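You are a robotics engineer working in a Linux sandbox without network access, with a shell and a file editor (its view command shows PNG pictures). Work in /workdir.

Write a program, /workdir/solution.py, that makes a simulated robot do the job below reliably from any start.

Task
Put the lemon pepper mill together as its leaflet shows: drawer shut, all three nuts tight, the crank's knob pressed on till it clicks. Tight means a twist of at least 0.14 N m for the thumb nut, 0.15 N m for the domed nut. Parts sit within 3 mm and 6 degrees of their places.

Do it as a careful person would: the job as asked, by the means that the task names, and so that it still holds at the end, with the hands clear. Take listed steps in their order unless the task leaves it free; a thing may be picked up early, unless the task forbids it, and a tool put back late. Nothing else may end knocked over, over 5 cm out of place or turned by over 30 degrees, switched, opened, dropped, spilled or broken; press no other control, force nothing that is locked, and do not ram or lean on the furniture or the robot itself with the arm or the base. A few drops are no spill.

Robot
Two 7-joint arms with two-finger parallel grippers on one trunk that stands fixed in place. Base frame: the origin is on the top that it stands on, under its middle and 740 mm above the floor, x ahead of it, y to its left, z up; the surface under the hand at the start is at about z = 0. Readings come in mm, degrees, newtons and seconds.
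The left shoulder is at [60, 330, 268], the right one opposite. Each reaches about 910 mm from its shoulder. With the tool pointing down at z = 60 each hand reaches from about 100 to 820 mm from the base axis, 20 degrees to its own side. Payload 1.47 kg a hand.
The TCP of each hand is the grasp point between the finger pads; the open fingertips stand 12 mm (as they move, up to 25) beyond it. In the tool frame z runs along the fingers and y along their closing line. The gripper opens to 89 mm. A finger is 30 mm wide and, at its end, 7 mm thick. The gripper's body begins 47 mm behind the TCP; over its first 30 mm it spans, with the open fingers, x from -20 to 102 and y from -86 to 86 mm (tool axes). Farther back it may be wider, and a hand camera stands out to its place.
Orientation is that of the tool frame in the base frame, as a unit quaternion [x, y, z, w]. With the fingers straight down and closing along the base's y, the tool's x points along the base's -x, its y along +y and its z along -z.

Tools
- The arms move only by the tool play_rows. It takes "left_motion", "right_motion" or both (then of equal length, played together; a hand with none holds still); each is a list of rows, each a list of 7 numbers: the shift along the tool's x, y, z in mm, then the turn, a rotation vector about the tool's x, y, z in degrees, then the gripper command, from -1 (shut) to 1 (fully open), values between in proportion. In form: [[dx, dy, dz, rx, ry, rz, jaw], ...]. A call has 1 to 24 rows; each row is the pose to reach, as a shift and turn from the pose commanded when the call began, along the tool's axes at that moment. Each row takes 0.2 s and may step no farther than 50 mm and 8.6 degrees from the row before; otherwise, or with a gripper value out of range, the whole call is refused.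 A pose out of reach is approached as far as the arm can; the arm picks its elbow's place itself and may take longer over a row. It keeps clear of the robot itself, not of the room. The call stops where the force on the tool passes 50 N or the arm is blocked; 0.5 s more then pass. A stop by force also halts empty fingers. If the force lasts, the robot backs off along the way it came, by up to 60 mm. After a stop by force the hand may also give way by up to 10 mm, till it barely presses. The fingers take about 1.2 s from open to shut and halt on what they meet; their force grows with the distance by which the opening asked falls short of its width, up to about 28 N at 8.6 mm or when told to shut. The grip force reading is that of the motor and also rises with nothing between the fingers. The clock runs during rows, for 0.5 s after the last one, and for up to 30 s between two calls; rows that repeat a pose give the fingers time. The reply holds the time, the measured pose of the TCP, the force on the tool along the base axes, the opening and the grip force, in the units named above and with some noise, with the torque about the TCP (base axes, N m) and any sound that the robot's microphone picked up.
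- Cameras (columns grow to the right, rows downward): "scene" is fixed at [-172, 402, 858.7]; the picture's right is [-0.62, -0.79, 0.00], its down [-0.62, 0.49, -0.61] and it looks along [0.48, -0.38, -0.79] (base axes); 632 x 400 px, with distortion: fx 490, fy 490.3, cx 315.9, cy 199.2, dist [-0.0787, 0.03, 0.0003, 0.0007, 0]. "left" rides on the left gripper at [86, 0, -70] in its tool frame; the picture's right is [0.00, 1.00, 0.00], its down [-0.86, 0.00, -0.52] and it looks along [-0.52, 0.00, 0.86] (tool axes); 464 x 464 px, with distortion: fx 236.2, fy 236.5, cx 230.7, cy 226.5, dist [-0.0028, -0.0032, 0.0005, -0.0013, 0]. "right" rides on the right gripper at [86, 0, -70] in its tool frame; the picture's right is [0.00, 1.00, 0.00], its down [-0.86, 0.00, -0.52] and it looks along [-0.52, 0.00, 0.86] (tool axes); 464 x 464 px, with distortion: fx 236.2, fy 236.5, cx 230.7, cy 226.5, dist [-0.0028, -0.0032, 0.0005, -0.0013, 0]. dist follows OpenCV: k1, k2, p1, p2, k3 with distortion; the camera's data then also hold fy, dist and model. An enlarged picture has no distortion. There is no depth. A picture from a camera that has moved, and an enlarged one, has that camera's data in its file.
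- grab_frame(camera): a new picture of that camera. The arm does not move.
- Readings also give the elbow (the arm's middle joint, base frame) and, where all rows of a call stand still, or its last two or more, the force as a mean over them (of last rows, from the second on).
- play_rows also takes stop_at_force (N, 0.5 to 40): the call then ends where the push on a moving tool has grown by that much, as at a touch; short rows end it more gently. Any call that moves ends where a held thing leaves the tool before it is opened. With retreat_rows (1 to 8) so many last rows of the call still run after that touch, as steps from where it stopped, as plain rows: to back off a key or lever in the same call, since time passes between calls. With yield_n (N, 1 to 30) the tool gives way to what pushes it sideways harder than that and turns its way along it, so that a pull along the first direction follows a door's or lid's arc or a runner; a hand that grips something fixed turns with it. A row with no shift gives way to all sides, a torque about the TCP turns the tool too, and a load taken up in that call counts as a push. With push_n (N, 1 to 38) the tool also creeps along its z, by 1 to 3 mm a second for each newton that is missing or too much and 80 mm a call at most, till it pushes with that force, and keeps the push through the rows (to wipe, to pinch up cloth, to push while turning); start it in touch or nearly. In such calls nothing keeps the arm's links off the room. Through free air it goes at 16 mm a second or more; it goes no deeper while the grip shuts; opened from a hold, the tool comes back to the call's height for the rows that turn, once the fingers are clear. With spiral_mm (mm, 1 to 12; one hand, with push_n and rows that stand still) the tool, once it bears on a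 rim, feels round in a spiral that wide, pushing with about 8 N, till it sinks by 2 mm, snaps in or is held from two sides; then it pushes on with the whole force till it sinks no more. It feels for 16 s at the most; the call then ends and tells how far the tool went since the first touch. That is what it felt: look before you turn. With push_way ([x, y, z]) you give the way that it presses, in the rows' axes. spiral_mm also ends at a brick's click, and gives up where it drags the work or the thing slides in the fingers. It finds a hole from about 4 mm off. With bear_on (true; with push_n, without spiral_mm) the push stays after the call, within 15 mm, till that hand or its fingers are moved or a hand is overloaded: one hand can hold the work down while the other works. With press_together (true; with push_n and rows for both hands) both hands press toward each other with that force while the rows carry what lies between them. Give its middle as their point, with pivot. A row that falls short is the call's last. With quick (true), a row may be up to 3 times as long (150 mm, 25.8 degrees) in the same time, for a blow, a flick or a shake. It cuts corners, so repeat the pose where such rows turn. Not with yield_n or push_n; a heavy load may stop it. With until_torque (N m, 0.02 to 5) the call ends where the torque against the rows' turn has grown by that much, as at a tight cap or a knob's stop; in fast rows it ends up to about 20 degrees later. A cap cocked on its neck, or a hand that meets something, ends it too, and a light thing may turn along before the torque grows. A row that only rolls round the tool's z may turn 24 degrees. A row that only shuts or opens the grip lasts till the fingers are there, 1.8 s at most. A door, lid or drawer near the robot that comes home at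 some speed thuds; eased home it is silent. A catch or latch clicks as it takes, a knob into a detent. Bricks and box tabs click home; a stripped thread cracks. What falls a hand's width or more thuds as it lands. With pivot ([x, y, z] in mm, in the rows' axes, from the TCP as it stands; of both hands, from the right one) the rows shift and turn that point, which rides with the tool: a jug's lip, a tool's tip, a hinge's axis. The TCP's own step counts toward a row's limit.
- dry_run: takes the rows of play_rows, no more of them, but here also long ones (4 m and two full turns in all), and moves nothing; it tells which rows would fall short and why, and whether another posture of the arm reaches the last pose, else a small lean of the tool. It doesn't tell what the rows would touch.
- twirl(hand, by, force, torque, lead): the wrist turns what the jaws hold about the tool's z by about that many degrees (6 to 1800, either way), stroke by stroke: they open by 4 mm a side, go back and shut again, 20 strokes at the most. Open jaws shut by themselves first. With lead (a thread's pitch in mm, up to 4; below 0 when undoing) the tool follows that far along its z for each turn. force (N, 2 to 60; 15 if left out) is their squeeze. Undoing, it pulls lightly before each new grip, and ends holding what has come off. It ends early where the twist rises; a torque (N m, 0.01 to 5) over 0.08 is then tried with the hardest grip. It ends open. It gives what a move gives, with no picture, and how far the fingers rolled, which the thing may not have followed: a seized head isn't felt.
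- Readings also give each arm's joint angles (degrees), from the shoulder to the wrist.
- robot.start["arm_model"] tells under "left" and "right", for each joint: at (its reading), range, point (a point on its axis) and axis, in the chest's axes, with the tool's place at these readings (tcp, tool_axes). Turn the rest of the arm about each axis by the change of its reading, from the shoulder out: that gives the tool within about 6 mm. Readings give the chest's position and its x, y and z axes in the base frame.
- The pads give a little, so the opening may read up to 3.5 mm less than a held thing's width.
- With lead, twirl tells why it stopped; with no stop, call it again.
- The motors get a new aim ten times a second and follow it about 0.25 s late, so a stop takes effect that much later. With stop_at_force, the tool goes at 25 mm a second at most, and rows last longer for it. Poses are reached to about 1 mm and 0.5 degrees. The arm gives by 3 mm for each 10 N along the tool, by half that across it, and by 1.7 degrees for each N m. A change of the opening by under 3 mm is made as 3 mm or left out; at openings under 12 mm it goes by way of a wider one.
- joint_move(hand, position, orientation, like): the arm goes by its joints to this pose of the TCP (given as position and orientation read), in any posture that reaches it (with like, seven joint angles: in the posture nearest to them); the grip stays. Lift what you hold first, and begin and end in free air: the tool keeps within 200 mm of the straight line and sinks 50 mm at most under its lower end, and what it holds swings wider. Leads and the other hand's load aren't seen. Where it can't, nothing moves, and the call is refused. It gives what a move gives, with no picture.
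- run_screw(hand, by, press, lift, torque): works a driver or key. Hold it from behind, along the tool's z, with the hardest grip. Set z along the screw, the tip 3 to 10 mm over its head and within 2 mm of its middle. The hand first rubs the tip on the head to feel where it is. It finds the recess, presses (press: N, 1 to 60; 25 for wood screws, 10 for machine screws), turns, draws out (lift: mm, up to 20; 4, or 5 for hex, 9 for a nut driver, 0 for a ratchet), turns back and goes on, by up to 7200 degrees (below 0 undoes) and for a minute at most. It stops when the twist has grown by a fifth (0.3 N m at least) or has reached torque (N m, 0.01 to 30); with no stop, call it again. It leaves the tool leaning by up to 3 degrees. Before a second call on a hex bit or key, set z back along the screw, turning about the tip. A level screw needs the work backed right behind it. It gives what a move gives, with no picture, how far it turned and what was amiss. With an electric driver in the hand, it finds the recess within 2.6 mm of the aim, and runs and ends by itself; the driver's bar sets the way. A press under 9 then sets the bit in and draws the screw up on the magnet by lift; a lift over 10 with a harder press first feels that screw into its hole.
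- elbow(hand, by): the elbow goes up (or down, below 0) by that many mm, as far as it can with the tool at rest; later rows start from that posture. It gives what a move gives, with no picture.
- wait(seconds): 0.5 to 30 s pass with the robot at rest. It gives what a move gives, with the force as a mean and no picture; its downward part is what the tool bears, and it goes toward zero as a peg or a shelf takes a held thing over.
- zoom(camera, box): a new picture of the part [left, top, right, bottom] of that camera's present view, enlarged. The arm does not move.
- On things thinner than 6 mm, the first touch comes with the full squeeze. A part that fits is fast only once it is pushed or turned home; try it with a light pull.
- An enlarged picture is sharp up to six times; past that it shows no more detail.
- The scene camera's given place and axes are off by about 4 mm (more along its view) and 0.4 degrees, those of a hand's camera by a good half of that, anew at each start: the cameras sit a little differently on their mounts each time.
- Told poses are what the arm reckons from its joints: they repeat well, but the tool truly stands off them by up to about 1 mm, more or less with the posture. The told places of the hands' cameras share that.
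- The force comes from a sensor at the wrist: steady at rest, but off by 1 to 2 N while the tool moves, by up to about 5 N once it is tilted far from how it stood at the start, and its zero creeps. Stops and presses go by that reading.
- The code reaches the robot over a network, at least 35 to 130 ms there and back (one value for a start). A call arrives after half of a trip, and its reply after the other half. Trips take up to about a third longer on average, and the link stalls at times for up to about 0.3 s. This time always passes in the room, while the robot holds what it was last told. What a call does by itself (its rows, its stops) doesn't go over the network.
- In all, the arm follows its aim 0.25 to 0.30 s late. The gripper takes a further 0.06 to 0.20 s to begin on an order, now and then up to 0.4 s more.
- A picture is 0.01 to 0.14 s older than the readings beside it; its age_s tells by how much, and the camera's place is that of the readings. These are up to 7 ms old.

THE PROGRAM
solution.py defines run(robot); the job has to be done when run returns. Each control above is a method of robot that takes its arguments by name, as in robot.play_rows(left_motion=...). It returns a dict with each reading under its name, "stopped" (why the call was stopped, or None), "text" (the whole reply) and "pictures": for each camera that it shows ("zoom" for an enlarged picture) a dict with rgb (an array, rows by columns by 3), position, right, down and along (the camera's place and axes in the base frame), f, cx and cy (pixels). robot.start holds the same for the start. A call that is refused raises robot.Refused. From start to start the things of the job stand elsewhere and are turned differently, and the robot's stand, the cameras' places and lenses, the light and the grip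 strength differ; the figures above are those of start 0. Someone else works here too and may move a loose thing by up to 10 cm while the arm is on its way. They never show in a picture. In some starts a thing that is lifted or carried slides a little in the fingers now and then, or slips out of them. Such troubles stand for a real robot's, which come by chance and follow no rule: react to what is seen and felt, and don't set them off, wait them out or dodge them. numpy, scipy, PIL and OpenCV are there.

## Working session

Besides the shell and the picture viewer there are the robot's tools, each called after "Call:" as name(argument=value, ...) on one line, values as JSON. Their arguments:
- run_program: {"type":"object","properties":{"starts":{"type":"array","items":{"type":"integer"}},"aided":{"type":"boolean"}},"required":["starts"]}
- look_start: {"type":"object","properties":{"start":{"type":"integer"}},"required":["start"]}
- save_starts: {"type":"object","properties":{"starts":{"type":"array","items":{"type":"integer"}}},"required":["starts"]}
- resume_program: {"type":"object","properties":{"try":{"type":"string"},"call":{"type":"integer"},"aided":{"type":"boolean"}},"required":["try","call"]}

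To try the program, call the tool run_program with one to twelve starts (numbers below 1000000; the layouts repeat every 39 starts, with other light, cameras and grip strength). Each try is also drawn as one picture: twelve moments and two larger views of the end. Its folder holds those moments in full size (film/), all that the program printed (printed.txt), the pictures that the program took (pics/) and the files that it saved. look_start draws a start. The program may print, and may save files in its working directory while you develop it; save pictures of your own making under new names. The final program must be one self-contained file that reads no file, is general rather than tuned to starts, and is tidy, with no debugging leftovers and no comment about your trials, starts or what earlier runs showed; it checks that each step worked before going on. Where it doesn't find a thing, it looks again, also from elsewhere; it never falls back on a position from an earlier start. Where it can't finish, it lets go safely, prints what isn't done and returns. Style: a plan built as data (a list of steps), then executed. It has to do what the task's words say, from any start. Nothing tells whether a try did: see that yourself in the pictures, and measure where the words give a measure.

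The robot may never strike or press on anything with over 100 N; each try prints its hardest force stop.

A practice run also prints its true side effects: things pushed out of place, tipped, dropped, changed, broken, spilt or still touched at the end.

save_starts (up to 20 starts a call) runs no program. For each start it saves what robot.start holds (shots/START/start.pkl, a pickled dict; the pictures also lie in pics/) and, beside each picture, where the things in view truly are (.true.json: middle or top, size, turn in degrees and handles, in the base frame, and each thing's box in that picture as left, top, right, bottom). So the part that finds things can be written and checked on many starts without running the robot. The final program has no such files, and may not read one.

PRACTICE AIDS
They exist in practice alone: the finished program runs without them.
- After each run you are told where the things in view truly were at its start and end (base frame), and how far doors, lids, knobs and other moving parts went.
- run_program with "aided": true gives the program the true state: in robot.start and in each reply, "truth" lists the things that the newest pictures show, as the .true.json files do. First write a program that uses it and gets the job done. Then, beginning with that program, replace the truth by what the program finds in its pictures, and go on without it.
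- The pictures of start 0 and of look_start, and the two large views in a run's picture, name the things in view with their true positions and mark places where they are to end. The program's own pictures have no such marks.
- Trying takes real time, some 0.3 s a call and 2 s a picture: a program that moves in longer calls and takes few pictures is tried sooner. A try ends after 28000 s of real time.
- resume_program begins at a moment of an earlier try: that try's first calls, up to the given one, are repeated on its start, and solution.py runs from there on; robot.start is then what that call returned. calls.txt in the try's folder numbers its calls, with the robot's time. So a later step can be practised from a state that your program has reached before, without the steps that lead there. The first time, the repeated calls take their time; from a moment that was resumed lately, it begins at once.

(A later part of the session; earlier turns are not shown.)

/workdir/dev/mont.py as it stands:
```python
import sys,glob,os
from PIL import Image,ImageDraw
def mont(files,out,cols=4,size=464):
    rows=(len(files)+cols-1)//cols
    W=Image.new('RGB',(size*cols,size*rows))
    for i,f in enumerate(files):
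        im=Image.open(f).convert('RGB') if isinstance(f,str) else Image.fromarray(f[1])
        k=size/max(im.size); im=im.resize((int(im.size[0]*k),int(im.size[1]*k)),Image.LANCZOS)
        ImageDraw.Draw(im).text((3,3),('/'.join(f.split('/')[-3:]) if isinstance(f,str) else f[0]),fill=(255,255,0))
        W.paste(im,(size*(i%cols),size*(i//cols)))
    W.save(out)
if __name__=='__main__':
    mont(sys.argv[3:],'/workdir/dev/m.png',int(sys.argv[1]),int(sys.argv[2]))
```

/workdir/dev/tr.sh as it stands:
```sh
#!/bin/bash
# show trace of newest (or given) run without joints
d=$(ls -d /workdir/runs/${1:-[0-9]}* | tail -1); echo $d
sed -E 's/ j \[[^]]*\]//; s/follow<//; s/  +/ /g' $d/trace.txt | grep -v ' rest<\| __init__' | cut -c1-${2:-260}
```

```bash
cd /workdir && grep '^##' runs/031_start37/trace.txt | cut -c1-220
```

```text
## STEP 0 find the parts t: 1.1 cpu 0
## find mill box [(0.68, [291.0, 40.0], -92), (0.57, [290.0, 42.0], 88)]
## calibrated left [-1.82  0.16 -0.36 -0.22  0.09  0.21] [289.42  42.84   0.  ] yaw -92.3 tilt 0.0 [np.float64(0.9393382352941176), np.float64(0.7371323529411765)]
## calibrated right [-2.32  0.21 -0.2   0.19 -0.03 -0.07] [289.58  42.53   0.  ] yaw -92.1 tilt 0.0 [np.float64(0.9509803921568627), np.float64(0.7328431372549019)]
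## find hopper [(0.88, [378.0, 225.0], 83)]
## find drawer [(0.61, [110.0, 164.0], 53), (0.31, [60.0, 216.0], -142)]
## find crank [(1.04, [112.0, -92.0], -15), (0.77, [179.0, -109.0], 166)]
## find ring burr [(1.13, [371.0, 349.0], 0)]
## find thumb nut [(0.84, [245.0, -74.0], 0), (0.83, [254.0, -143.0], 0)]
## find thumb nut [(0.83, [254.0, -143.0], 0)]
## find crank knob [(1.05, [421.0, -77.0], 0)]
## find domed nut [(0.85, [375.0, -26.0], 0)]
## find setting collar [(1.02, [152.0, -14.0], 0)]
## find burr shaft [(0.75, [290.0, 277.0], -32), (0.46, [289.0, -351.0], 29)]
## STEP 1 make room round the box t: 162.2 cpu 10
## site [289.58  42.53   0.  ] yaw -92.1 tilt 0.0 from [289.58  42.53   0.  ] yaw -92.1 tilt 0.0 270 []
## STEP 2 slide the drawer in t: 163.4 cpu 10
## take drawer right (0, 19) lean 0 cost 2.3
## fit drawer [109.16 164.43   0.  ] yaw 53.0 tilt 0.0 q 0.89 n 128 moved [-0.9   0.01  0.  ] 0.2 TRUE-est [-1.    0.12  0.  ] dyaw 0.0 tilt 0
## fit drawer [109.26 164.34   0.  ] yaw 53.1 tilt 0.0 q 0.79 n 104 moved [ 0.1  -0.08  0.  ] 0.2 TRUE-est [-1.1   0.21  0.  ] dyaw -0.1 tilt 0
## TROUBLE slide the drawer in the arm cannot bring the drawer to its place
## fit drawer [ 90.23 179.91   0.  ] yaw 113.0 tilt 0.0 q 0.93 n 128 moved [ 0.23 -0.09  0.  ] -0.2 TRUE-est [-1.53 -0.58  0.  ] dyaw 0.0 tilt 0
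## take drawer right (0, 19) lean 0 cost 2.0
## fit drawer [ 90.26 179.79   0.  ] yaw 112.9 tilt 0.0 q 0.91 n 128 moved [ 0.03 -0.12  0.  ] -0.0 TRUE-est [-1.57 -0.46  0.  ] dyaw 0.1 tilt 0
## fit drawer [ 90.05 179.57   0.  ] yaw 112.9 tilt 0.0 q 0.81 n 104 moved [-0.21 -0.22  0.  ] 0.0 TRUE-est [-1.35 -0.24  0.  ] dyaw 0.1 tilt 0
## fit mill box [289.    42.92   0.  ] yaw -92.1 tilt 0.0 q 0.21 n 136 moved [-0.58  0.39  0.  ] -0.0 TRUE-est [0.   0.08 0.  ] dyaw 0.1 tilt 0
## TROUBLE slide the drawer in the mill box is not where it was
## fit drawer [ 331.09 -224.62    0.  ] yaw -122.0 tilt 0.0 q 0.98 n 128 moved [1.09 0.38 0.  ] 0.3 TRUE-est [ 0.31 -0.02  0.  ] dyaw 0.0 tilt 0
## find mill box [(0.46, [290.0, 43.0], -92), (0.34, [294.0, 43.0], 88), (0.16, [288.0, -11.0], -92), (0.16, [292.0, -11.0], 88), (0.17, [290.0, 72.0], -92), (0.16, [295.0, 75.0], 88)]
## take drawer right (0, 19) lean 0 cost 2.0
## fit drawer [ 330.98 -224.58    0.  ] yaw -122.0 tilt 0.0 q 0.75 n 128 moved [-0.11  0.04  0.  ] 0.1 TRUE-est [ 0.43 -0.05  0.  ] dyaw -0.0 tilt 0
## fit drawer [ 330.86 -224.3     0.  ] yaw -122.0 tilt 0.0 q 0.78 n 128 moved [-0.12  0.28  0.  ] 0.0 TRUE-est [ 0.54 -0.33  0.  ] dyaw -0.0 tilt 0
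## fit mill box [289.74  43.05   0.  ] yaw -92.1 tilt 0.0 q 0.60 n 136 moved [-0.2   0.18  0.  ] -0.1 TRUE-est [-0.74 -0.05  0.  ] dyaw 0.1 tilt 0
## fit drawer [145.84  47.35 117.65] yaw -92.0 tilt 0.2 q 0.75 n 128 moved [ 0.06  0.1  -0.  ] -0.0 TRUE-est [ 1.18 -0.33 -0.65] dyaw 0.0 tilt 0
## STEP 3 push the drawer shut t: 294.0 cpu 16
## fit mill box [289.26  43.02   0.  ] yaw -92.0 tilt 0.0 q 0.99 n 136 moved [-0.48 -0.02  0.  ] 0.1 TRUE-est [-0.26 -0.02  0.  ] dyaw 0.0 tilt 0
## drawer out -2.2813053746604055 True
## STEP 4 set the ring burr in t: 316.1 cpu 16
## take ring burr left (0, 0) lean 0 cost 1.7
## fit ring burr [370.94 348.33   0.  ] yaw 0.0 tilt 0.0 q 1.00 n 72 moved [-0.47 -0.78  0.  ] 0.0 TRUE-est [ 0.06 -0.33  0.  ] dyaw 0.0 tilt 0
## fit ring burr [371.26 348.43   0.  ] yaw 0.0 tilt 0.0 q 0.86 n 72 moved [0.31 0.1  0.  ] 0.0 TRUE-est [-0.26 -0.43  0.  ] dyaw 0.0 tilt 0
## fit mill box [290.81  42.75   0.  ] yaw -92.3 tilt 0.0 q 0.65 n 91 moved [ 1.55 -0.27  0.  ] -0.2 TRUE-est [-1.81  0.25  0.  ] dyaw 0.3 tilt 0
## fit ring burr [289.37  42.72 119.7 ] yaw 27.9 tilt 0.1 q 0.81 n 72 moved [ 0.   -0.08  0.  ] 0.0 TRUE-est [-0.37 -0.72 -0.7 ] dyaw 0.0 tilt 0
## height 17.299522422013766 True
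## height 0.0027138628426328637 True
## fit ring burr [289.73  42.79  56.  ] yaw 27.7 tilt 0.0 q 0.99 n 72 moved [0.28 0.18 0.  ] 0.0 TRUE-est [0.27 0.21 0.  ] dyaw 0.0 tilt 0
## STEP 5 set the burr shaft in t: 372.1 cpu 17
## take burr shaft left (0, 0) lean 0 cost 1.6
## fit burr shaft [288.84 277.21   0.  ] yaw 32.4 tilt 0.0 q 0.76 n 72 moved [-0.77 -0.25  0.  ] 64.1 TRUE-est [ 0.16 -0.21  0.  ] dyaw 4.6 tilt 0
## take burr shaft left (0, 0) lean 0 cost 1.8
## fit burr shaft [288.54 277.38   0.  ] yaw 36.2 tilt 0.0 q 0.76 n 72 moved [-0.3   0.17  0.  ] 3.9 TRUE-est [ 0.46 -0.38  0.  ] dyaw 0.8 tilt 0
## fit burr shaft [288.64 277.28   0.  ] yaw 30.1 tilt 0.0 q 0.71 n 72 moved [ 0.1 -0.1  0. ] -6.1 TRUE-est [ 0.36 -0.28  0.  ] dyaw 6.9 tilt 0
## fit mill box [289.45  41.65   0.  ] yaw -92.3 tilt 0.0 q 0.78 n 91 moved [-1.36 -1.1   0.  ] -0.0 TRUE-est [-0.45  1.35  0.  ] dyaw 0.3 tilt 0
## fit burr shaft [290.22  42.7  128.3 ] yaw -1.1 tilt 0.2 q 0.72 n 72 moved [ 0.01 -0.1  -0.  ] 1.2 TRUE-est [-0.22  0.3  -0.3 ] dyaw 5.1 tilt 0
## height -0.09918309624123367 True
## fit burr shaft [289.86  41.75  56.  ] yaw 4.9 tilt 0.0 q 0.65 n 72 moved [-0.08  0.52  0.  ] 7.2 TRUE-est [ 0.14 -0.75  0.  ] dyaw -1.9 tilt 0
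## STEP 6 set the hopper on t: 410.5 cpu 17
## take hopper left (0, 0) lean 0 cost 1.5
## fit hopper [378.23 224.38   0.  ] yaw 82.8 tilt 0.0 q 0.91 n 176 moved [ 0.22 -0.83  0.  ] -0.0 TRUE-est [-0.23 -0.38  0.  ] dyaw 0.2 tilt 0
## fit hopper [377.99 224.36   0.  ] yaw 82.8 tilt 0.0 q 0.88 n 170 moved [-0.24 -0.02  0.  ] 0.0 TRUE-est [ 0.01 -0.36  0.  ] dyaw 0.2 tilt 0
## fit mill box [289.48  41.75   0.  ] yaw -92.3 tilt 0.0 q 0.77 n 65 moved [0.03 0.1  0.  ] 0.0 TRUE-est [-0.48  1.25  0.  ] dyaw 0.3 tilt 0
## fit hopper [289.72  41.97 194.3 ] yaw 87.4 tilt 0.2 q 0.87 n 171 moved [ 0.03 -0.04 -0.  ] 0.1 TRUE-est [ 0.28  0.03 -0.3 ] dyaw -0.4 tilt 0
## height -0.09965357866728652 True
## fit hopper [290.07  41.63  74.  ] yaw 88.0 tilt 0.0 q 0.91 n 128 moved [-0.02  0.07  0.  ] 0.2 TRUE-est [-0.07  0.37  0.  ] dyaw 0.0 tilt 0
## STEP 7 set the first thumb nut on t: 456.1 cpu 18
## take thumb nut left (0, 0) lean 0 cost 4.5
## fit thumb nut [244.86 -74.94   0.  ] yaw 0.0 tilt 0.0 q 1.00 n 56 moved [ 0.04 -0.5   0.  ] 0.0 TRUE-est [ 0.14 -0.06  0.  ] dyaw 0.0 tilt 0
## fit thumb nut [244.68 -75.32   0.  ] yaw 0.0 tilt 0.0 q 1.00 n 56 moved [-0.18 -0.38  0.  ] 0.0 TRUE-est [0.32 0.32 0.  ] dyaw 0.0 tilt 0
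## fit mill box [289.34  42.73   0.  ] yaw -92.3 tilt 0.0 q 0.95 n 42 moved [-0.14  0.98  0.  ] -0.0 TRUE-est [-0.34  0.27  0.  ] dyaw 0.3 tilt 0
## fit thumb nut [286.68 -20.46 132.9 ] yaw 12.6 tilt 0.2 q 1.00 n 56 moved [-0. -0. -0.] 0.0 TRUE-est [ 0.32 -0.54  0.1 ] dyaw 0.0 tilt 0
## height 0.00010558643337787998 True
## fit thumb nut [286.65 -19.19  84.  ] yaw 12.7 tilt 0.0 q 1.00 n 56 moved [-0.15  0.07  0.  ] 0.0 TRUE-est [0.35 0.19 0.  ] dyaw 0.0 tilt 0
## STEP 8 tighten the first thumb nut t: 486.6 cpu 18
## fit thumb nut [286.69 -19.32  84.  ] yaw 12.7 tilt 0.0 q 0.98 n 56 moved [ 0.05 -0.13  0.  ] 0.0 TRUE-est [0.31 0.32 0.  ] dyaw 0.0 tilt 0
## fit thumb nut [285.95 -19.29  78.  ] yaw 12.7 tilt 0.0 q 1.00 n 56 moved [-0.74  0.03  0.  ] 0.0 TRUE-est [0.05 0.29 0.  ] dyaw 0.0 tilt 0
## STEP 9 set the second thumb nut on t: 635.6 cpu 19
## take thumb nut left (0, 0) lean 0 cost 1.3
## fit thumb nut [ 253.16 -143.19    0.  ] yaw 0.0 tilt 0.0 q 1.00 n 56 moved [-0.62 -0.5   0.  ] 0.0 TRUE-est [-0.16  0.19  0.  ] dyaw 0.0 tilt 0
## fit thumb nut [ 253.23 -143.21    0.  ] yaw 0.0 tilt 0.0 q 1.00 n 56 moved [ 0.07 -0.02  0.  ] 0.0 TRUE-est [-0.23  0.21  0.  ] dyaw 0.0 tilt 0
## fit mill box [289.3   42.61   0.  ] yaw -92.6 tilt 0.0 q 0.98 n 85 moved [-0.04 -0.12  0.  ] -0.3 TRUE-est [-0.3   0.39  0.  ] dyaw -0.4 tilt 0
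## fit thumb nut [292.56 104.66 132.4 ] yaw -17.3 tilt 0.3 q 1.00 n 56 moved [-0.05  0.12  0.  ] 0.0 TRUE-est [-0.56 -0.66  0.6 ] dyaw 0.0 tilt 0
## height 2.599409738854007 True
## height -0.09769657387079178 True
## fit thumb nut [292.39 105.26  84.  ] yaw -17.6 tilt 0.0 q 0.98 n 56 moved [ 0.16 -0.05  0.  ] 0.0 TRUE-est [-0.39 -0.26  0.  ] dyaw 0.0 tilt 0
## STEP 10 tighten the second thumb nut t: 667.7 cpu 19
## fit thumb nut [292.38 105.    84.  ] yaw -17.6 tilt 0.0 q 0.96 n 56 moved [-0.01 -0.26  0.  ] 0.0 TRUE-est [-0.38 -0.    0.  ] dyaw 0.0 tilt 0
## fit thumb nut [292.   105.29  78.  ] yaw -17.6 tilt 0.0 q 0.98 n 56 moved [-0.38  0.29  0.  ] 0.0 TRUE-est [ 0.   -0.29  0.  ] dyaw 0.0 tilt 0
## STEP 11 set the collar on t: 813.4 cpu 20
## take setting collar left (0, 0) lean 0 cost 2.6
## fit setting collar [151.41 -13.49   0.  ] yaw 0.0 tilt 0.0 q 0.98 n 64 moved [-0.47  0.12  0.  ] 0.0 TRUE-est [-0.41 -0.51  0.  ] dyaw 0.0 tilt 0
## fit setting collar [151.65 -13.33   0.  ] yaw 0.0 tilt 0.0 q 0.98 n 64 moved [0.24 0.16 0.  ] 0.0 TRUE-est [0.35 0.33 0.  ] dyaw 0.0 tilt 0
## fit burr shaft [289.56  42.18  56.  ] yaw 2.3 tilt 0.0 q 0.67 n 72 moved [-0.16 -0.52  0.  ] -2.4 TRUE-est [-0.56 -0.18  0.  ] dyaw -0.3 tilt 0
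## fit setting collar [289.78  42.86 193.8 ] yaw -10.3 tilt 0.3 q 0.98 n 64 moved [ 0.03 -0.07 -0.  ] 0.0 TRUE-est [ 0.22 -0.86  0.2 ] dyaw 0.0 tilt 0
## height 0.1011417858501602 True
## fit setting collar [289.27  42.01 110.  ] yaw -12.7 tilt 0.0 q 0.93 n 27 moved [0.15 0.01 0.  ] 0.0 TRUE-est [-0.27 -0.01  0.  ] dyaw 0.0 tilt 0
## STEP 12 set the crank on t: 849.6 cpu 20
## take crank left (30, 0) lean 0 cost 1.5
## fit crank [111.64 -92.9    0.  ] yaw -15.1 tilt 0.0 q 0.93 n 110 moved [-0.34 -0.93  0.  ] -0.2 TRUE-est [-0.45 -0.04  0.  ] dyaw 0.1 tilt 0
## fit crank [111.8  -92.44   0.  ] yaw -15.3 tilt 0.0 q 0.84 n 94 moved [0.15 0.46 0.  ] -0.2 TRUE-est [ 0.4  -0.51  0.  ] dyaw 0.3 tilt 0
## fit burr shaft [289.56  42.18  56.  ] yaw 2.3 tilt 0.0 q 0.00 n 72 moved [0. 0. 0.] 0.0 TRUE-est [-0.56 -0.18  0.  ] dyaw -0.3 tilt 0
## TROUBLE set the crank on the burr shaft is not where it was
## fit crank [254.63 224.8    0.  ] yaw 2.4 tilt 0.0 q 0.97 n 110 moved [-0.37 -0.2   0.  ] -0.0 TRUE-est [ 0.39 -0.02  0.  ] dyaw -0.4 tilt 0
## find mill box [(0.29, [289.0, 44.0], -93), (0.26, [294.0, 44.0], 87)]
## take crank left (30, 0) lean 0 cost 2.3
## fit crank [254.68 224.96   0.  ] yaw 2.4 tilt 0.0 q 0.97 n 110 moved [0.05 0.17 0.  ] -0.0 TRUE-est [ 0.34 -0.18  0.  ] dyaw -0.4 tilt 0
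## fit crank [254.57 225.26   0.  ] yaw 2.3 tilt 0.0 q 0.90 n 94 moved [-0.11  0.29  0.  ] -0.0 TRUE-est [0.45 0.52 0.  ] dyaw -0.3 tilt 0
## fit burr shaft [289.62  43.49  56.  ] yaw 2.0 tilt 0.0 q 0.00 n 72 moved [0. 0. 0.] 0.0 TRUE-est [-0.62 -1.49  0.  ] dyaw 0.0 tilt 0
## TROUBLE set the crank on the burr shaft is not where it was
## fit crank [270.01 224.43   0.  ] yaw 1.8 tilt 0.0 q 0.97 n 110 moved [ 0.01 -0.57  0.  ] 0.1 TRUE-est [ 0.02 -0.65  0.  ] dyaw 0.2 tilt 0
## find mill box [(0.22, [290.0, 48.0], -93), (0.2, [294.0, 46.0], 87)]
## take crank left (30, 0) lean 0 cost 1.6
## fit crank [269.75 224.48   0.  ] yaw 1.8 tilt 0.0 q 0.97 n 110 moved [-0.26  0.05  0.  ] -0.0 TRUE-est [ 0.27 -0.7   0.  ] dyaw 0.2 tilt 0
## fit crank [270.05 224.66   0.  ] yaw 1.6 tilt 0.0 q 0.93 n 94 moved [0.3  0.17 0.  ] -0.3 TRUE-est [-0.03  0.12  0.  ] dyaw 0.4 tilt 0
## fit burr shaft [290.12  47.91  56.  ] yaw 2.0 tilt 0.0 q 0.00 n 72 moved [0. 0. 0.] 0.0 TRUE-est [-1.12 -5.91  0.  ] dyaw 0.0 tilt 0
## TROUBLE set the crank on the burr shaft is not where it was
## fit crank [270.46 224.66   0.  ] yaw 2.2 tilt 0.0 q 0.98 n 110 moved [ 0.46 -0.34  0.  ] 0.0 TRUE-est [-0.43  0.12  0.  ] dyaw -0.2 tilt 0
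## find mill box [(0.23, [290.0, 50.0], -93), (0.19, [294.0, 48.0], 87)]
## take crank left (30, 0) lean 0 cost 1.6
## fit crank [270.21 224.75   0.  ] yaw 2.1 tilt 0.0 q 0.97 n 110 moved [-0.25  0.09  0.  ] -0.0 TRUE-est [-0.19  0.03  0.  ] dyaw -0.1 tilt 0
## fit crank [270.59 224.91   0.  ] yaw 2.1 tilt 0.0 q 0.92 n 95 moved [0.38 0.15 0.  ] -0.0 TRUE-est [-0.57 -0.13  0.  ] dyaw -0.1 tilt 0
## fit burr shaft [290.17  49.11  56.  ] yaw 2.0 tilt 0.0 q 0.00 n 72 moved [0. 0. 0.] 0.0 TRUE-est [-1.17 -7.11  0.  ] dyaw 0.0 tilt 0
## TROUBLE set the crank on the burr shaft is not where it was
## fit crank [271.35 225.09   0.  ] yaw 2.0 tilt 0.0 q 0.98 n 110 moved [1.35 0.09 0.  ] -0.1 TRUE-est [-0.33 -0.31  0.  ] dyaw 0.0 tilt 0
## find mill box [(0.22, [290.0, 50.0], -93), (0.18, [294.0, 48.0], 87)]
## take crank left (30, 0) lean 0 cost 1.6
## fit crank [271.04 225.11   0.  ] yaw 2.0 tilt 0.0 q 0.97 n 110 moved [-0.31  0.02  0.  ] 0.0 TRUE-est [-0.02 -0.33  0.  ] dyaw -0.0 tilt 0
## fit crank [271.18 225.12   0.  ] yaw 1.9 tilt 0.0 q 0.89 n 95 moved [0.14 0.01 0.  ] -0.1 TRUE-est [-0.16 -0.34  0.  ] dyaw 0.1 tilt 0
## fit burr shaft [290.13  49.25  56.  ] yaw 2.0 tilt 0.0 q 0.00 n 72 moved [0. 0. 0.] 0.0 TRUE-est [-1.13 -7.25  0.  ] dyaw -0.0 tilt 0
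## TROUBLE set the crank on the burr shaft is not where it was
```

View /workdir/runs/031_start37/film.png

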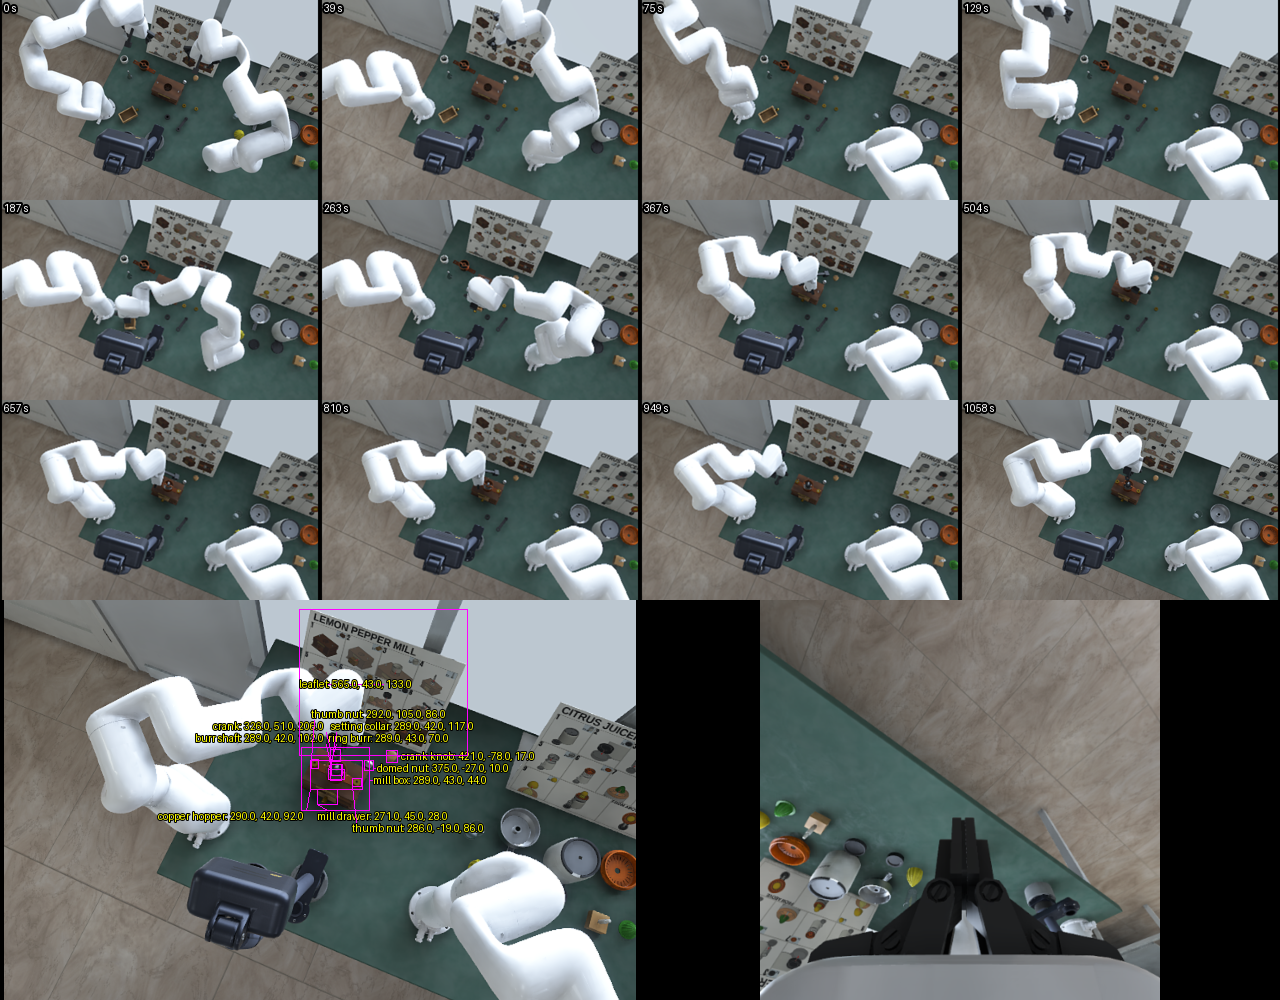

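```bash
cd /workdir/runs/031_start37 && ls -l --time-style=full-iso state*.pkl v001* printed.txt | awk '{print $7,$9}'; grep -n 'PIC\|^## fit\|TROUBLE' trace.txt | sed -n 22,60p | cut -c1-120; awk '{print $4}' calls.txt | sort | uniq -c
```

```text
11:10:40.434443838 printed.txt
10:45:44.538945081 state00.pkl
10:48:54.102680908 state01.pkl
10:48:55.205857477 state02.pkl
10:51:43.496235507 state03.pkl
10:52:08.534012596 state04.pkl
10:53:19.759433530 state05.pkl
10:54:10.614612084 state06.pkl
10:55:16.619005664 state07.pkl
10:55:59.702408850 state08.pkl
11:00:45.574475352 state09.pkl
11:01:34.281171559 state10.pkl
11:05:43.007104212 state11.pkl
11:06:30.397474288 state12.pkl
10:46:13.605293791 v001_overview.pkl
114:PIC v022_sight
115:## fit drawer [109.16 164.43   0.  ] yaw 53.0 tilt 0.0 q 0.89 n 128 moved [-0.9   0.01  0.  ] 0.2 TRUE-est [-1.    0
121:PIC v023_sight
122:## fit drawer [109.26 164.34   0.  ] yaw 53.1 tilt 0.0 q 0.79 n 104 moved [ 0.1  -0.08  0.  ] 0.2 TRUE-est [-1.1   0
124:## TROUBLE slide the drawer in the arm cannot bring the drawer to its place
132:PIC v024_sight
133:## fit drawer [ 90.23 179.91   0.  ] yaw 113.0 tilt 0.0 q 0.93 n 128 moved [ 0.23 -0.09  0.  ] -0.2 TRUE-est [-1.53 
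138:PIC v025_sight
139:## fit drawer [ 90.26 179.79   0.  ] yaw 112.9 tilt 0.0 q 0.91 n 128 moved [ 0.03 -0.12  0.  ] -0.0 TRUE-est [-1.57 
145:PIC v026_sight
146:## fit drawer [ 90.05 179.57   0.  ] yaw 112.9 tilt 0.0 q 0.81 n 104 moved [-0.21 -0.22  0.  ] 0.0 TRUE-est [-1.35 -
150:PIC v027_sight
151:## fit mill box [289.    42.92   0.  ] yaw -92.1 tilt 0.0 q 0.21 n 136 moved [-0.58  0.39  0.  ] -0.0 TRUE-est [0.  
152:## TROUBLE slide the drawer in the mill box is not where it was
160:PIC v028_sight
161:## fit drawer [ 331.09 -224.62    0.  ] yaw -122.0 tilt 0.0 q 0.98 n 128 moved [1.09 0.38 0.  ] 0.3 TRUE-est [ 0.31 
165:PIC v029_overview
168:PIC v030_overview
171:PIC v031_overview
177:PIC v032_sight
178:## fit drawer [ 330.98 -224.58    0.  ] yaw -122.0 tilt 0.0 q 0.75 n 128 moved [-0.11  0.04  0.  ] 0.1 TRUE-est [ 0.
185:PIC v033_sight
186:## fit drawer [ 330.86 -224.3     0.  ] yaw -122.0 tilt 0.0 q 0.78 n 128 moved [-0.12  0.28  0.  ] 0.0 TRUE-est [ 0.
190:PIC v034_sight
191:## fit mill box [289.74  43.05   0.  ] yaw -92.1 tilt 0.0 q 0.60 n 136 moved [-0.2   0.18  0.  ] -0.1 TRUE-est [-0.7
193:PIC v035_sight
194:## fit drawer [145.84  47.35 117.65] yaw -92.0 tilt 0.2 q 0.75 n 128 moved [ 0.06  0.1  -0.  ] -0.0 TRUE-est [ 1.18 
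218:PIC v036_sight
219:## fit mill box [289.26  43.02   0.  ] yaw -92.0 tilt 0.0 q 0.99 n 136 moved [-0.48 -0.02  0.  ] 0.1 TRUE-est [-0.26
232:PIC v037_sight
233:## fit ring burr [370.94 348.33   0.  ] yaw 0.0 tilt 0.0 q 1.00 n 72 moved [-0.47 -0.78  0.  ] 0.0 TRUE-est [ 0.06 -
239:PIC v038_sight
240:## fit ring burr [371.26 348.43   0.  ] yaw 0.0 tilt 0.0 q 0.86 n 72 moved [0.31 0.1  0.  ] 0.0 TRUE-est [-0.26 -0.4
244:PIC v039_sight
245:## fit mill box [290.81  42.75   0.  ] yaw -92.3 tilt 0.0 q 0.65 n 91 moved [ 1.55 -0.27  0.  ] -0.2 TRUE-est [-1.81
247:PIC v040_sight
248:## fit ring burr [289.37  42.72 119.7 ] yaw 27.9 tilt 0.1 q 0.81 n 72 moved [ 0.   -0.08  0.  ] 0.0 TRUE-est [-0.37 
261:PIC v041_sight
262:## fit ring burr [289.73  42.79  56.  ] yaw 27.7 tilt 0.0 q 0.99 n 72 moved [0.28 0.18 0.  ] 0.0 TRUE-est [0.27 0.21
     77 dry_run
     18 joint_move
    428 play_rows
    121 wait
    102 zoom
```

```bash
cd /workdir && d=runs/031_start37; grep -B1 '^## fit \(mill box\|burr shaft\)' $d/trace.txt | grep PIC | awk '{print $2}' | head -18 | tr '\n' ' '; python3 dev/L.py 4 400 $(grep -B1 '^## fit \(mill box\|burr shaft\)' $d/trace.txt | grep PIC | awk -v d=$d '{print d"/"$2".pkl"}' | head -14)
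```

```text
v027_sight v034_sight v036_sight v039_sight v042_sight v043_sight v044_sight v045_sight v046_sight v047_sight v050_sight v055_sight v062_sight v069_sight v074_sight v081_sight v088_sight v095_sight 
```

View /workdir/dev/m.png

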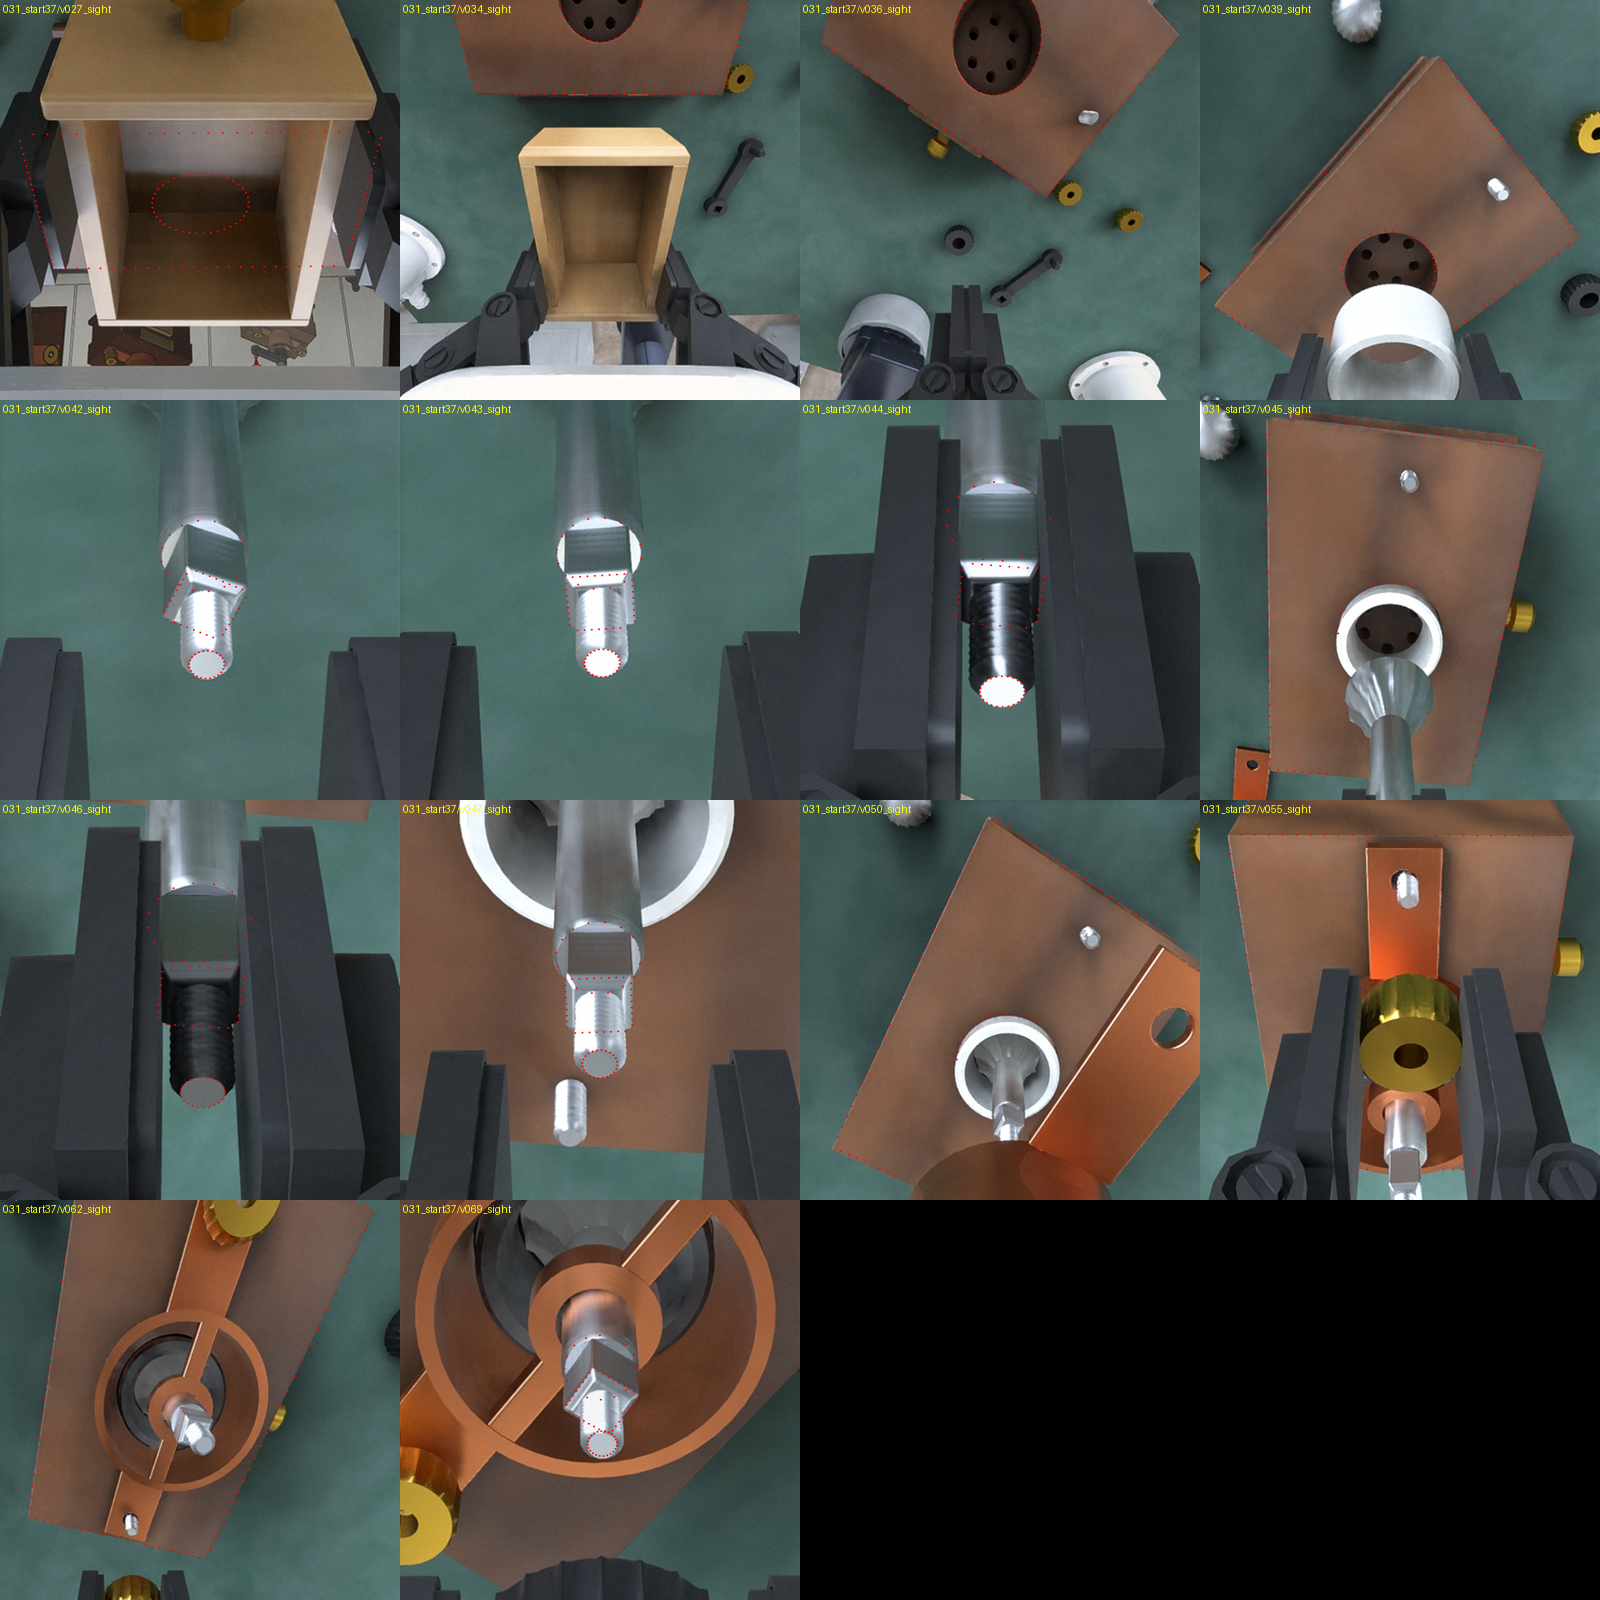

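```bash
cd /workdir; for d in runs/030_*; do echo $d $(ls -l --time-style=full-iso $d/v001* | awk '{print $7}') $(ls -l --time-style=full-iso $d/printed.txt | awk '{print $7}') $(tail -1 $d/calls.txt); done; nproc; dev/tr.sh 031 200 | sed -n '/STEP 8/,/STEP 9/p' | head -100
```

```text
runs/030_start42 10:30:03.644704022 10:29:30.351048936 80 95.4 s joint_move
runs/030_start45 10:30:05.756656682 10:29:30.585319696 80 100.9 s joint_move
runs/030_start46 10:30:36.396499928 10:30:03.430294408 80 98.5 s joint_move
runs/030_start47 10:31:09.782485337 10:30:39.181024259 80 97.7 s joint_move
runs/030_start48 10:30:00.815522098 10:29:28.131851001 80 97.7 s joint_move
runs/030_start51 10:30:38.261418401 10:30:04.986417331 80 95.4 s joint_move
runs/030_start58 10:30:06.449323268 10:29:30.222319126 80 102.1 s joint_move
runs/030_start62 10:31:06.572649821 10:30:39.109466378 86 106.5 s joint_move
runs/030_start63 10:31:05.125934186 10:30:35.634718993 80 97.9 s joint_move
runs/030_start66 10:30:38.237596314 10:30:05.361331089 80 89.5 s joint_move
runs/030_start75 10:30:40.065164322 10:30:05.572294760 80 98.2 s joint_move
runs/030_start77 10:31:04.928003755 10:30:36.717013567 80 93.2 s joint_move
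2
## STEP 8 tighten the first thumb nut t: 486.6 cpu 18
t: 488.2 l move<travel<go_to_best [286.8 -19.3 146.9] yaw 103.1 F [-0.1 0.4 -0.1] T [-0.03 -0.02 -0.01] w 33.6 
t: 489.6 l open_to<reach_round<tighten<carry_out [286.8 -19.3 147. ] yaw 103.1 F [ 0. 0.4 -0.2] T [-0.05 0. 0. ] w 29.7 
PIC v058_sight
## fit thumb nut [286.69 -19.32 84. ] yaw 12.7 tilt 0.0 q 0.98 n 56 moved [ 0.05 -0.13 0. ] 0.0 TRUE-est [0.31 0.32 0. ] dyaw 0.0 tilt 0
t: 491.6 l move<reach_round<tighten [287.3 -19.7 135.9] yaw 103.1 F [-0.3 0.1 -0.1] T [ 0. -0.04 0. ] w 29.7 
t: 493.2 l feel<reach_round<tighten [286.9 -19.7 116.3] yaw 102.6 F [-0.2 0.1 0.2] T [-0.01 -0.04 -0.01] w 29.7 
t: 494.0 l move<settle<reach_round [287. -19.6 115.2] yaw 102.6 F [-0.3 0.3 -0.1] T [-0.03 -0.06 0. ] w 29.7 
t: 495.1 l move<settle<reach_round [286.9 -19.5 115.4] yaw 102.6 F [-0.1 0.2 0. ] T [-0.02 -0.01 0. ] w 29.7 
t: 496.3 l move<stroke<tighten [287. -19.4 115.2] yaw 168.0 F [-0.2 0.2 0.1] T [-0.02 -0.03 -0.01] w 29.7 
t: 497.7 l open_to<stroke<tighten<carry_out [287. -19.3 115.2] yaw 168.0 F [0.1 0.5 0.1] T [ 0. -0.02 0.02] w 21.2 
t: 500.5 l stroke<tighten<carry_out [287. -19.3 114.8] yaw 37.6 F [0. 0.2 0.2] T [ 0. -0.03 -0.03] w 21.2 
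t: 501.7 l open_to<stroke<tighten<carry_out [287. -19.2 114.8] yaw 37.6 F [-0.1 0.2 0.1] T [-0.01 -0.03 -0.01] w 30.4 
t: 503.6 l move<stroke<tighten [287.2 -19.2 114.7] yaw 167.9 F [-0.1 0.4 0. ] T [-0.04 -0.03 0. ] w 30.4 
t: 505.0 l open_to<stroke<tighten<carry_out [287.1 -19.3 114.7] yaw 167.8 F [-0.3 0. 0.1] T [-0.05 -0.04 0.01] w 21.6 
t: 507.8 l stroke<tighten<carry_out [286.9 -19.4 114.3] yaw 37.7 F [-0.1 0.2 -0.2] T [-0.02 -0.03 -0.01] w 21.6 
t: 509.0 l open_to<stroke<tighten<carry_out [286.9 -19.4 114.3] yaw 37.7 F [-0.3 0.3 0. ] T [-0.03 -0.05 0. ] w 29.7 
t: 510.9 l move<stroke<tighten [287.1 -19.3 114.1] yaw 167.9 F [-0.4 0.2 -0.1] T [-0.01 -0.07 -0.01] w 29.7 
t: 512.3 l open_to<stroke<tighten<carry_out [287.1 -19.3 114.1] yaw 167.8 F [0.1 0.6 0. ] T [-0.04 -0.01 -0.01] w 22.1 
t: 516.7 l stroke<tighten<carry_out [286.9 -19.4 113.8] yaw 37.4 F [-0.2 0.2 -0.1] T [-0.03 -0.03 0.02] w 22.1 
t: 517.7 l open_to<stroke<tighten<carry_out [286.6 -19.4 113.8] yaw 37.4 F [-0.4 0.1 -0.2] T [ 0. -0.07 0. ] w 29.9 
t: 519.6 l move<stroke<tighten [286.4 -18.9 114.3] yaw 167.7 F [-0.4 0.6 -0.1] T [-0.07 -0.05 -0.01] w 29.9 
t: 521.0 l open_to<stroke<tighten<carry_out [286.8 -19.2 114.3] yaw 167.6 F [-0.4 0.4 0.1] T [-0.07 -0.05 -0.01] w 22.1 
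t: 524.6 l stroke<tighten<carry_out [287.3 -19.1 113.9] yaw 37.6 F [ 2.4 0.6 -0.2] T [ 0.03 -0.03 0.01] w 22.1 
t: 525.9 l open_to<stroke<tighten<carry_out [286.5 -19.1 113.6] yaw 37.6 F [-0.4 0.5 -0.1] T [-0.07 -0.06 -0.02] w 29.9 
t: 527.7 l move<stroke<tighten [286.6 -19. 113.4] yaw 167.7 F [-0.4 0.5 -0.1] T [-0.06 -0.07 0. ] w 29.9 
t: 528.9 l open_to<stroke<tighten<carry_out [286.6 -19.1 113.3] yaw 167.8 F [-0.2 -0.1 -0.2] T [-0.06 -0.02 0.01] w 21.6 
t: 532.1 l stroke<tighten<carry_out [287. -19.1 112.9] yaw 37.6 F [ 2.6 0.9 -0.1] T [-0.02 -0.01 0.02] w 21.6 
t: 533.4 l open_to<stroke<tighten<carry_out [286. -19.4 113. ] yaw 37.4 F [-0.2 0.5 -0.1] T [-0.06 -0.03 0. ] w 29.7 
t: 535.2 l move<stroke<tighten [286. -19.2 113. ] yaw 167.7 F [-0.2 0.8 -0.1] T [-0.1 -0.02 0.01] w 29.7 
t: 536.4 l open_to<stroke<tighten<carry_out [286.5 -19.2 113.6] yaw 167.6 F [ 0.1 1.4 -0.1] T [-0.03 -0.03 -0.03] w 21.6 
t: 540.1 l stroke<tighten<carry_out [286.4 -19.7 113.3] yaw 37.4 F [-0.6 0.7 0.1] T [-0.05 -0.03 -0.02] w 20.5 
t: 541.3 l open_to<stroke<tighten<carry_out [286.4 -19.7 113.2] yaw 37.4 F [-0.2 0.2 0. ] T [-0.02 -0.03 -0.01] w 29.7 
t: 543.1 l move<stroke<tighten [286.5 -19.5 113.1] yaw 167.7 F [-0.1 0.5 0. ] T [-0.06 -0.02 0. ] w 29.7 
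t: 544.6 l open_to<stroke<tighten<carry_out [286.6 -19.1 113. ] yaw 167.7 F [0.5 1.7 0. ] T [-0.05 0. -0.01] w 20.5 
t: 549.0 l stroke<tighten<carry_out [287.2 -19.3 112.6] yaw 37.4 F [ 0.5 0.4 -0.1] T [-0.04 -0.02 -0.01] w 20.5 
t: 550.3 l open_to<stroke<tighten<carry_out [287.1 -19.3 112.6] yaw 37.4 F [-0.1 0.4 0.1] T [-0.04 -0.02 0. ] w 29.7 
t: 552.1 l move<stroke<tighten [287. -19.5 112.4] yaw 167.8 F [-0.3 0.5 0.1] T [-0.06 -0.04 0. ] w 29.7 
t: 553.3 l open_to<stroke<tighten<carry_out [286.8 -19.5 112.3] yaw 167.7 F [-0.3 -0.1 -0.3] T [-0.04 -0.02 0.01] w 20.5 
t: 557.0 l stroke<tighten<carry_out [286.9 -19. 112. ] yaw 37.6 F [-0.1 0.5 0. ] T [-0.06 -0.02 0. ] w 20.5 
t: 558.2 l open_to<stroke<tighten<carry_out [286.9 -19. 111.9] yaw 37.6 F [-0.2 0.4 -0.1] T [-0.04 -0.03 -0.01] w 29.7 
t: 560.0 l move<stroke<tighten [286.8 -19.1 112.6] yaw 167.6 F [-0.1 0.2 -0.2] T [ 0. -0.02 0. ] w 29.7 
t: 561.2 l open_to<stroke<tighten<carry_out [286.8 -19.4 112.7] yaw 167.5 F [-0.3 -0.2 -0.1] T [-0.06 -0.03 0. ] w 20.5 
t: 564.2 l stroke<tighten<carry_out [286.7 -19.4 112.3] yaw 37.3 F [-1. 1.1 2.6] T [-0.06 0. 0.03] w 20.5 
t: 565.5 l open_to<stroke<tighten<carry_out [286.7 -19.4 112.2] yaw 37.3 F [-0.1 0.3 -0.1] T [-0.03 -0.02 0. ] w 29.7 
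t: 567.3 l move<stroke<tighten [286.8 -19.3 112.1] yaw 168.1 F [-0.2 0.3 -0.1] T [-0.03 -0.04 0. ] w 29.7 
t: 568.5 l open_to<stroke<tighten<carry_out [286.8 -19.4 112.1] yaw 167.4 F [-0.2 0.2 -0.1] T [-0.07 -0.02 0. ] w 20.5 
t: 572.6 l stroke<tighten<carry_out [286.8 -19.4 111.9] yaw 37.6 F [0.1 0.2 0. ] T [-0.03 0. 0. ] w 20.5 
t: 573.6 l open_to<stroke<tighten<carry_out [286.8 -19.3 111.9] yaw 37.6 F [-0.1 0.3 -0.1] T [-0.04 -0.02 0. ] w 29.7 
t: 575.4 l move<stroke<tighten [286. -19.6 111.4] yaw 167.5 F [-0.2 0.3 -0.2] T [-0.03 -0.04 0.01] w 29.7 
t: 576.9 l open_to<stroke<tighten<carry_out [286.7 -19.2 111.6] yaw 167.4 F [-0.1 0.1 -0.3] T [-0.07 -0.03 0.01] w 20.5 
t: 580.3 l stroke<tighten<carry_out [286.6 -19.3 111.2] yaw 37.6 F [-0.2 0.1 0. ] T [-0.01 -0.03 -0.01] w 20.5 
t: 581.5 l open_to<stroke<tighten<carry_out [286.6 -19.3 111.2] yaw 37.6 F [-0.1 0.2 -0.2] T [-0.02 -0.02 0. ] w 29.7 
t: 583.4 l move<stroke<tighten [286.8 -19.5 111.3] yaw 167.8 F [ 0. 0.3 -0.3] T [-0.02 0.01 0. ] w 29.7 
t: 584.6 l open_to<stroke<tighten<carry_out [286.8 -19.3 111.1] yaw 167.7 F [0.4 1.7 0. ] T [-0.03 0.02 0.02] w 20.5 
t: 587.4 l stroke<tighten<carry_out [286.7 -19.2 110.7] yaw 37.6 F [-0.2 0.5 0. ] T [-0.03 -0.01 0.03] w 20.5 
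t: 588.6 l open_to<stroke<tighten<carry_out [286.6 -19.2 110.6] yaw 37.4 F [-0.2 0.2 -0.3] T [-0.01 -0.03 0. ] w 29.7 
t: 590.6 l move<stroke<tighten [286.7 -19.1 110.3] yaw 167.6 F [-0.2 0.3 -0.1] T [-0.04 -0.02 0. ] w 29.7 
t: 591.9 l open_to<stroke<tighten<carry_out [286.7 -19. 110.3] yaw 167.6 F [ 0.1 0.6 -0.2] T [-0.02 0. 0.02] w 20.5 
t: 595.3 l stroke<tighten<carry_out [286.3 -19.4 109.9] yaw 37.6 F [ 1.1 -1. -0.3] T [-0.05 -0.03 0.03] w 20.5 
t: 597.1 l open_to<stroke<tighten<carry_out [286.4 -19.4 110.8] yaw 37.6 F [-0.1 0.2 -0.1] T [-0.02 -0.01 0.01] w 29.7 
t: 599.0 l move<stroke<tighten [286.5 -19.5 110.7] yaw 168.1 F [-0.4 0.3 -0.1] T [-0.04 -0.06 0. ] w 29.7 
t: 600.6 l open_to<stroke<tighten<carry_out [286.5 -19.5 110.7] yaw 167.6 F [-0.3 0.6 0. ] T [-0.09 -0.05 0.01] w 20.5 
t: 603.4 l stroke<tighten<carry_out [285.9 -19.7 110.3] yaw 37.2 F [-2.6 -0.3 0.2] T [-0.05 -0.03 0.02] w 20.5 
t: 604.4 l open_to<stroke<tighten<carry_out [287. -19.2 110.2] yaw 37.4 F [-0.3 0.2 -0.1] T [-0.02 -0.05 0.01] w 29.7 
t: 606.3 l move<stroke<tighten [287. -19. 110.] yaw 167.7 F [-0.3 0.2 0. ] T [-0.03 -0.05 0.01] w 29.7 
t: 607.7 l open_to<stroke<tighten<carry_out [286.9 -19.5 110. ] yaw 167.6 F [-0.6 0.1 0. ] T [-0.06 -0.06 0.02] w 20.5 
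t: 610.5 l stroke<tighten<carry_out [285.4 -19.8 109.5] yaw 37.3 F [-2.6 -0.4 0.7] T [-0.06 -0.02 0.02] w 20.5 
t: 611.8 l open_to<stroke<tighten<carry_out [286.4 -19.4 109.5] yaw 37.3 F [-0.1 0.1 -0.1] T [-0.01 -0.02 0.01] w 29.7 
t: 613.6 l move<stroke<tighten [286.5 -19.1 110. ] yaw 167.6 F [-0.2 0.2 -0.1] T [-0.01 -0.04 0.01] w 29.7 
t: 615.0 l open_to<stroke<tighten<carry_out [286.3 -19.3 110. ] yaw 167.5 F [-0.6 -0.6 -0.2] T [-0.04 -0.04 0.01] w 20.5 
t: 618.0 l stroke<tighten<carry_out [285.8 -19.6 109.7] yaw 37.2 F [-2.5 -0.5 0.1] T [-0.08 -0.01 0.03] w 20.5 
t: 619.4 l open_to<stroke<tighten<carry_out [286.8 -18.9 109.6] yaw 37.6 F [-0.1 0.3 -0.1] T [-0.04 -0.02 0.01] w 29.7 
t: 621.3 l move<stroke<tighten [285.8 -19.3 109.5] yaw 167.5 F [-0.3 0.5 -0.2] T [-0.07 -0.04 0. ] w 29.7 
t: 622.5 l open_to<stroke<tighten<carry_out [286.8 -19.4 109.5] yaw 167.4 F [-0.2 -0.2 0.2] T [-0.04 -0.01 0. ] w 20.5 
t: 624.0 l stroke<tighten<carry_out [286.6 -19.9 109.4] yaw 126.4 F [-0.3 0.3 -0.1] T [-0.03 -0.04 -0.05] w 20.5 stopped in row 5 (left hand): the torque grew by the amount asked; the commanded pose i
t: 625.3 l open_to<stroke<tighten<carry_out [286.6 -19.8 109.4] yaw 126.4 F [-0.2 0.4 -0.1] T [-0.05 -0.03 0.01] w 29.7 
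t: 626.1 l move<stroke<tighten [286.6 -19.8 109.3] yaw 132.4 F [-0.1 0.3 -0.2] T [-0.04 -0.01 0.01] w 29.7 
t: 627.3 l open_to<stroke<tighten<carry_out [286.6 -19.8 109.3] yaw 132.9 F [ 0.1 0.7 -0.1] T [-0.03 -0.05 -0.01] w 21.2 
t: 630.9 l stroke<tighten<carry_out [286.4 -19.9 109.3] yaw 114.7 F [-0.7 0.9 0.9] T [-0.06 -0.03 -0.12] w 20.5 stopped in row 8 (left hand): the torque grew by the amount asked; the commanded pose is
t: 631.9 l open_to<stroke<tighten<carry_out [286.5 -19.9 109.2] yaw 115.3 F [-0.2 0.4 -0.2] T [-0.04 -0.03 0.01] w 29.7 
t: 633.3 l move<tighten<carry_out [286.2 -20.1 141.7] yaw 115.3 F [-0.1 0.2 -0.2] T [-0.03 -0.01 0.01] w 29.7 
PIC v059_sight
## fit thumb nut [285.95 -19.29 78. ] yaw 12.7 tilt 0.0 q 1.00 n 56 moved [-0.74 0.03 0. ] 0.0 TRUE-est [0.05 0.29 0. ] dyaw 0.0 tilt 0
## STEP 9 set the second thumb nut on t: 635.6 cpu 19
```

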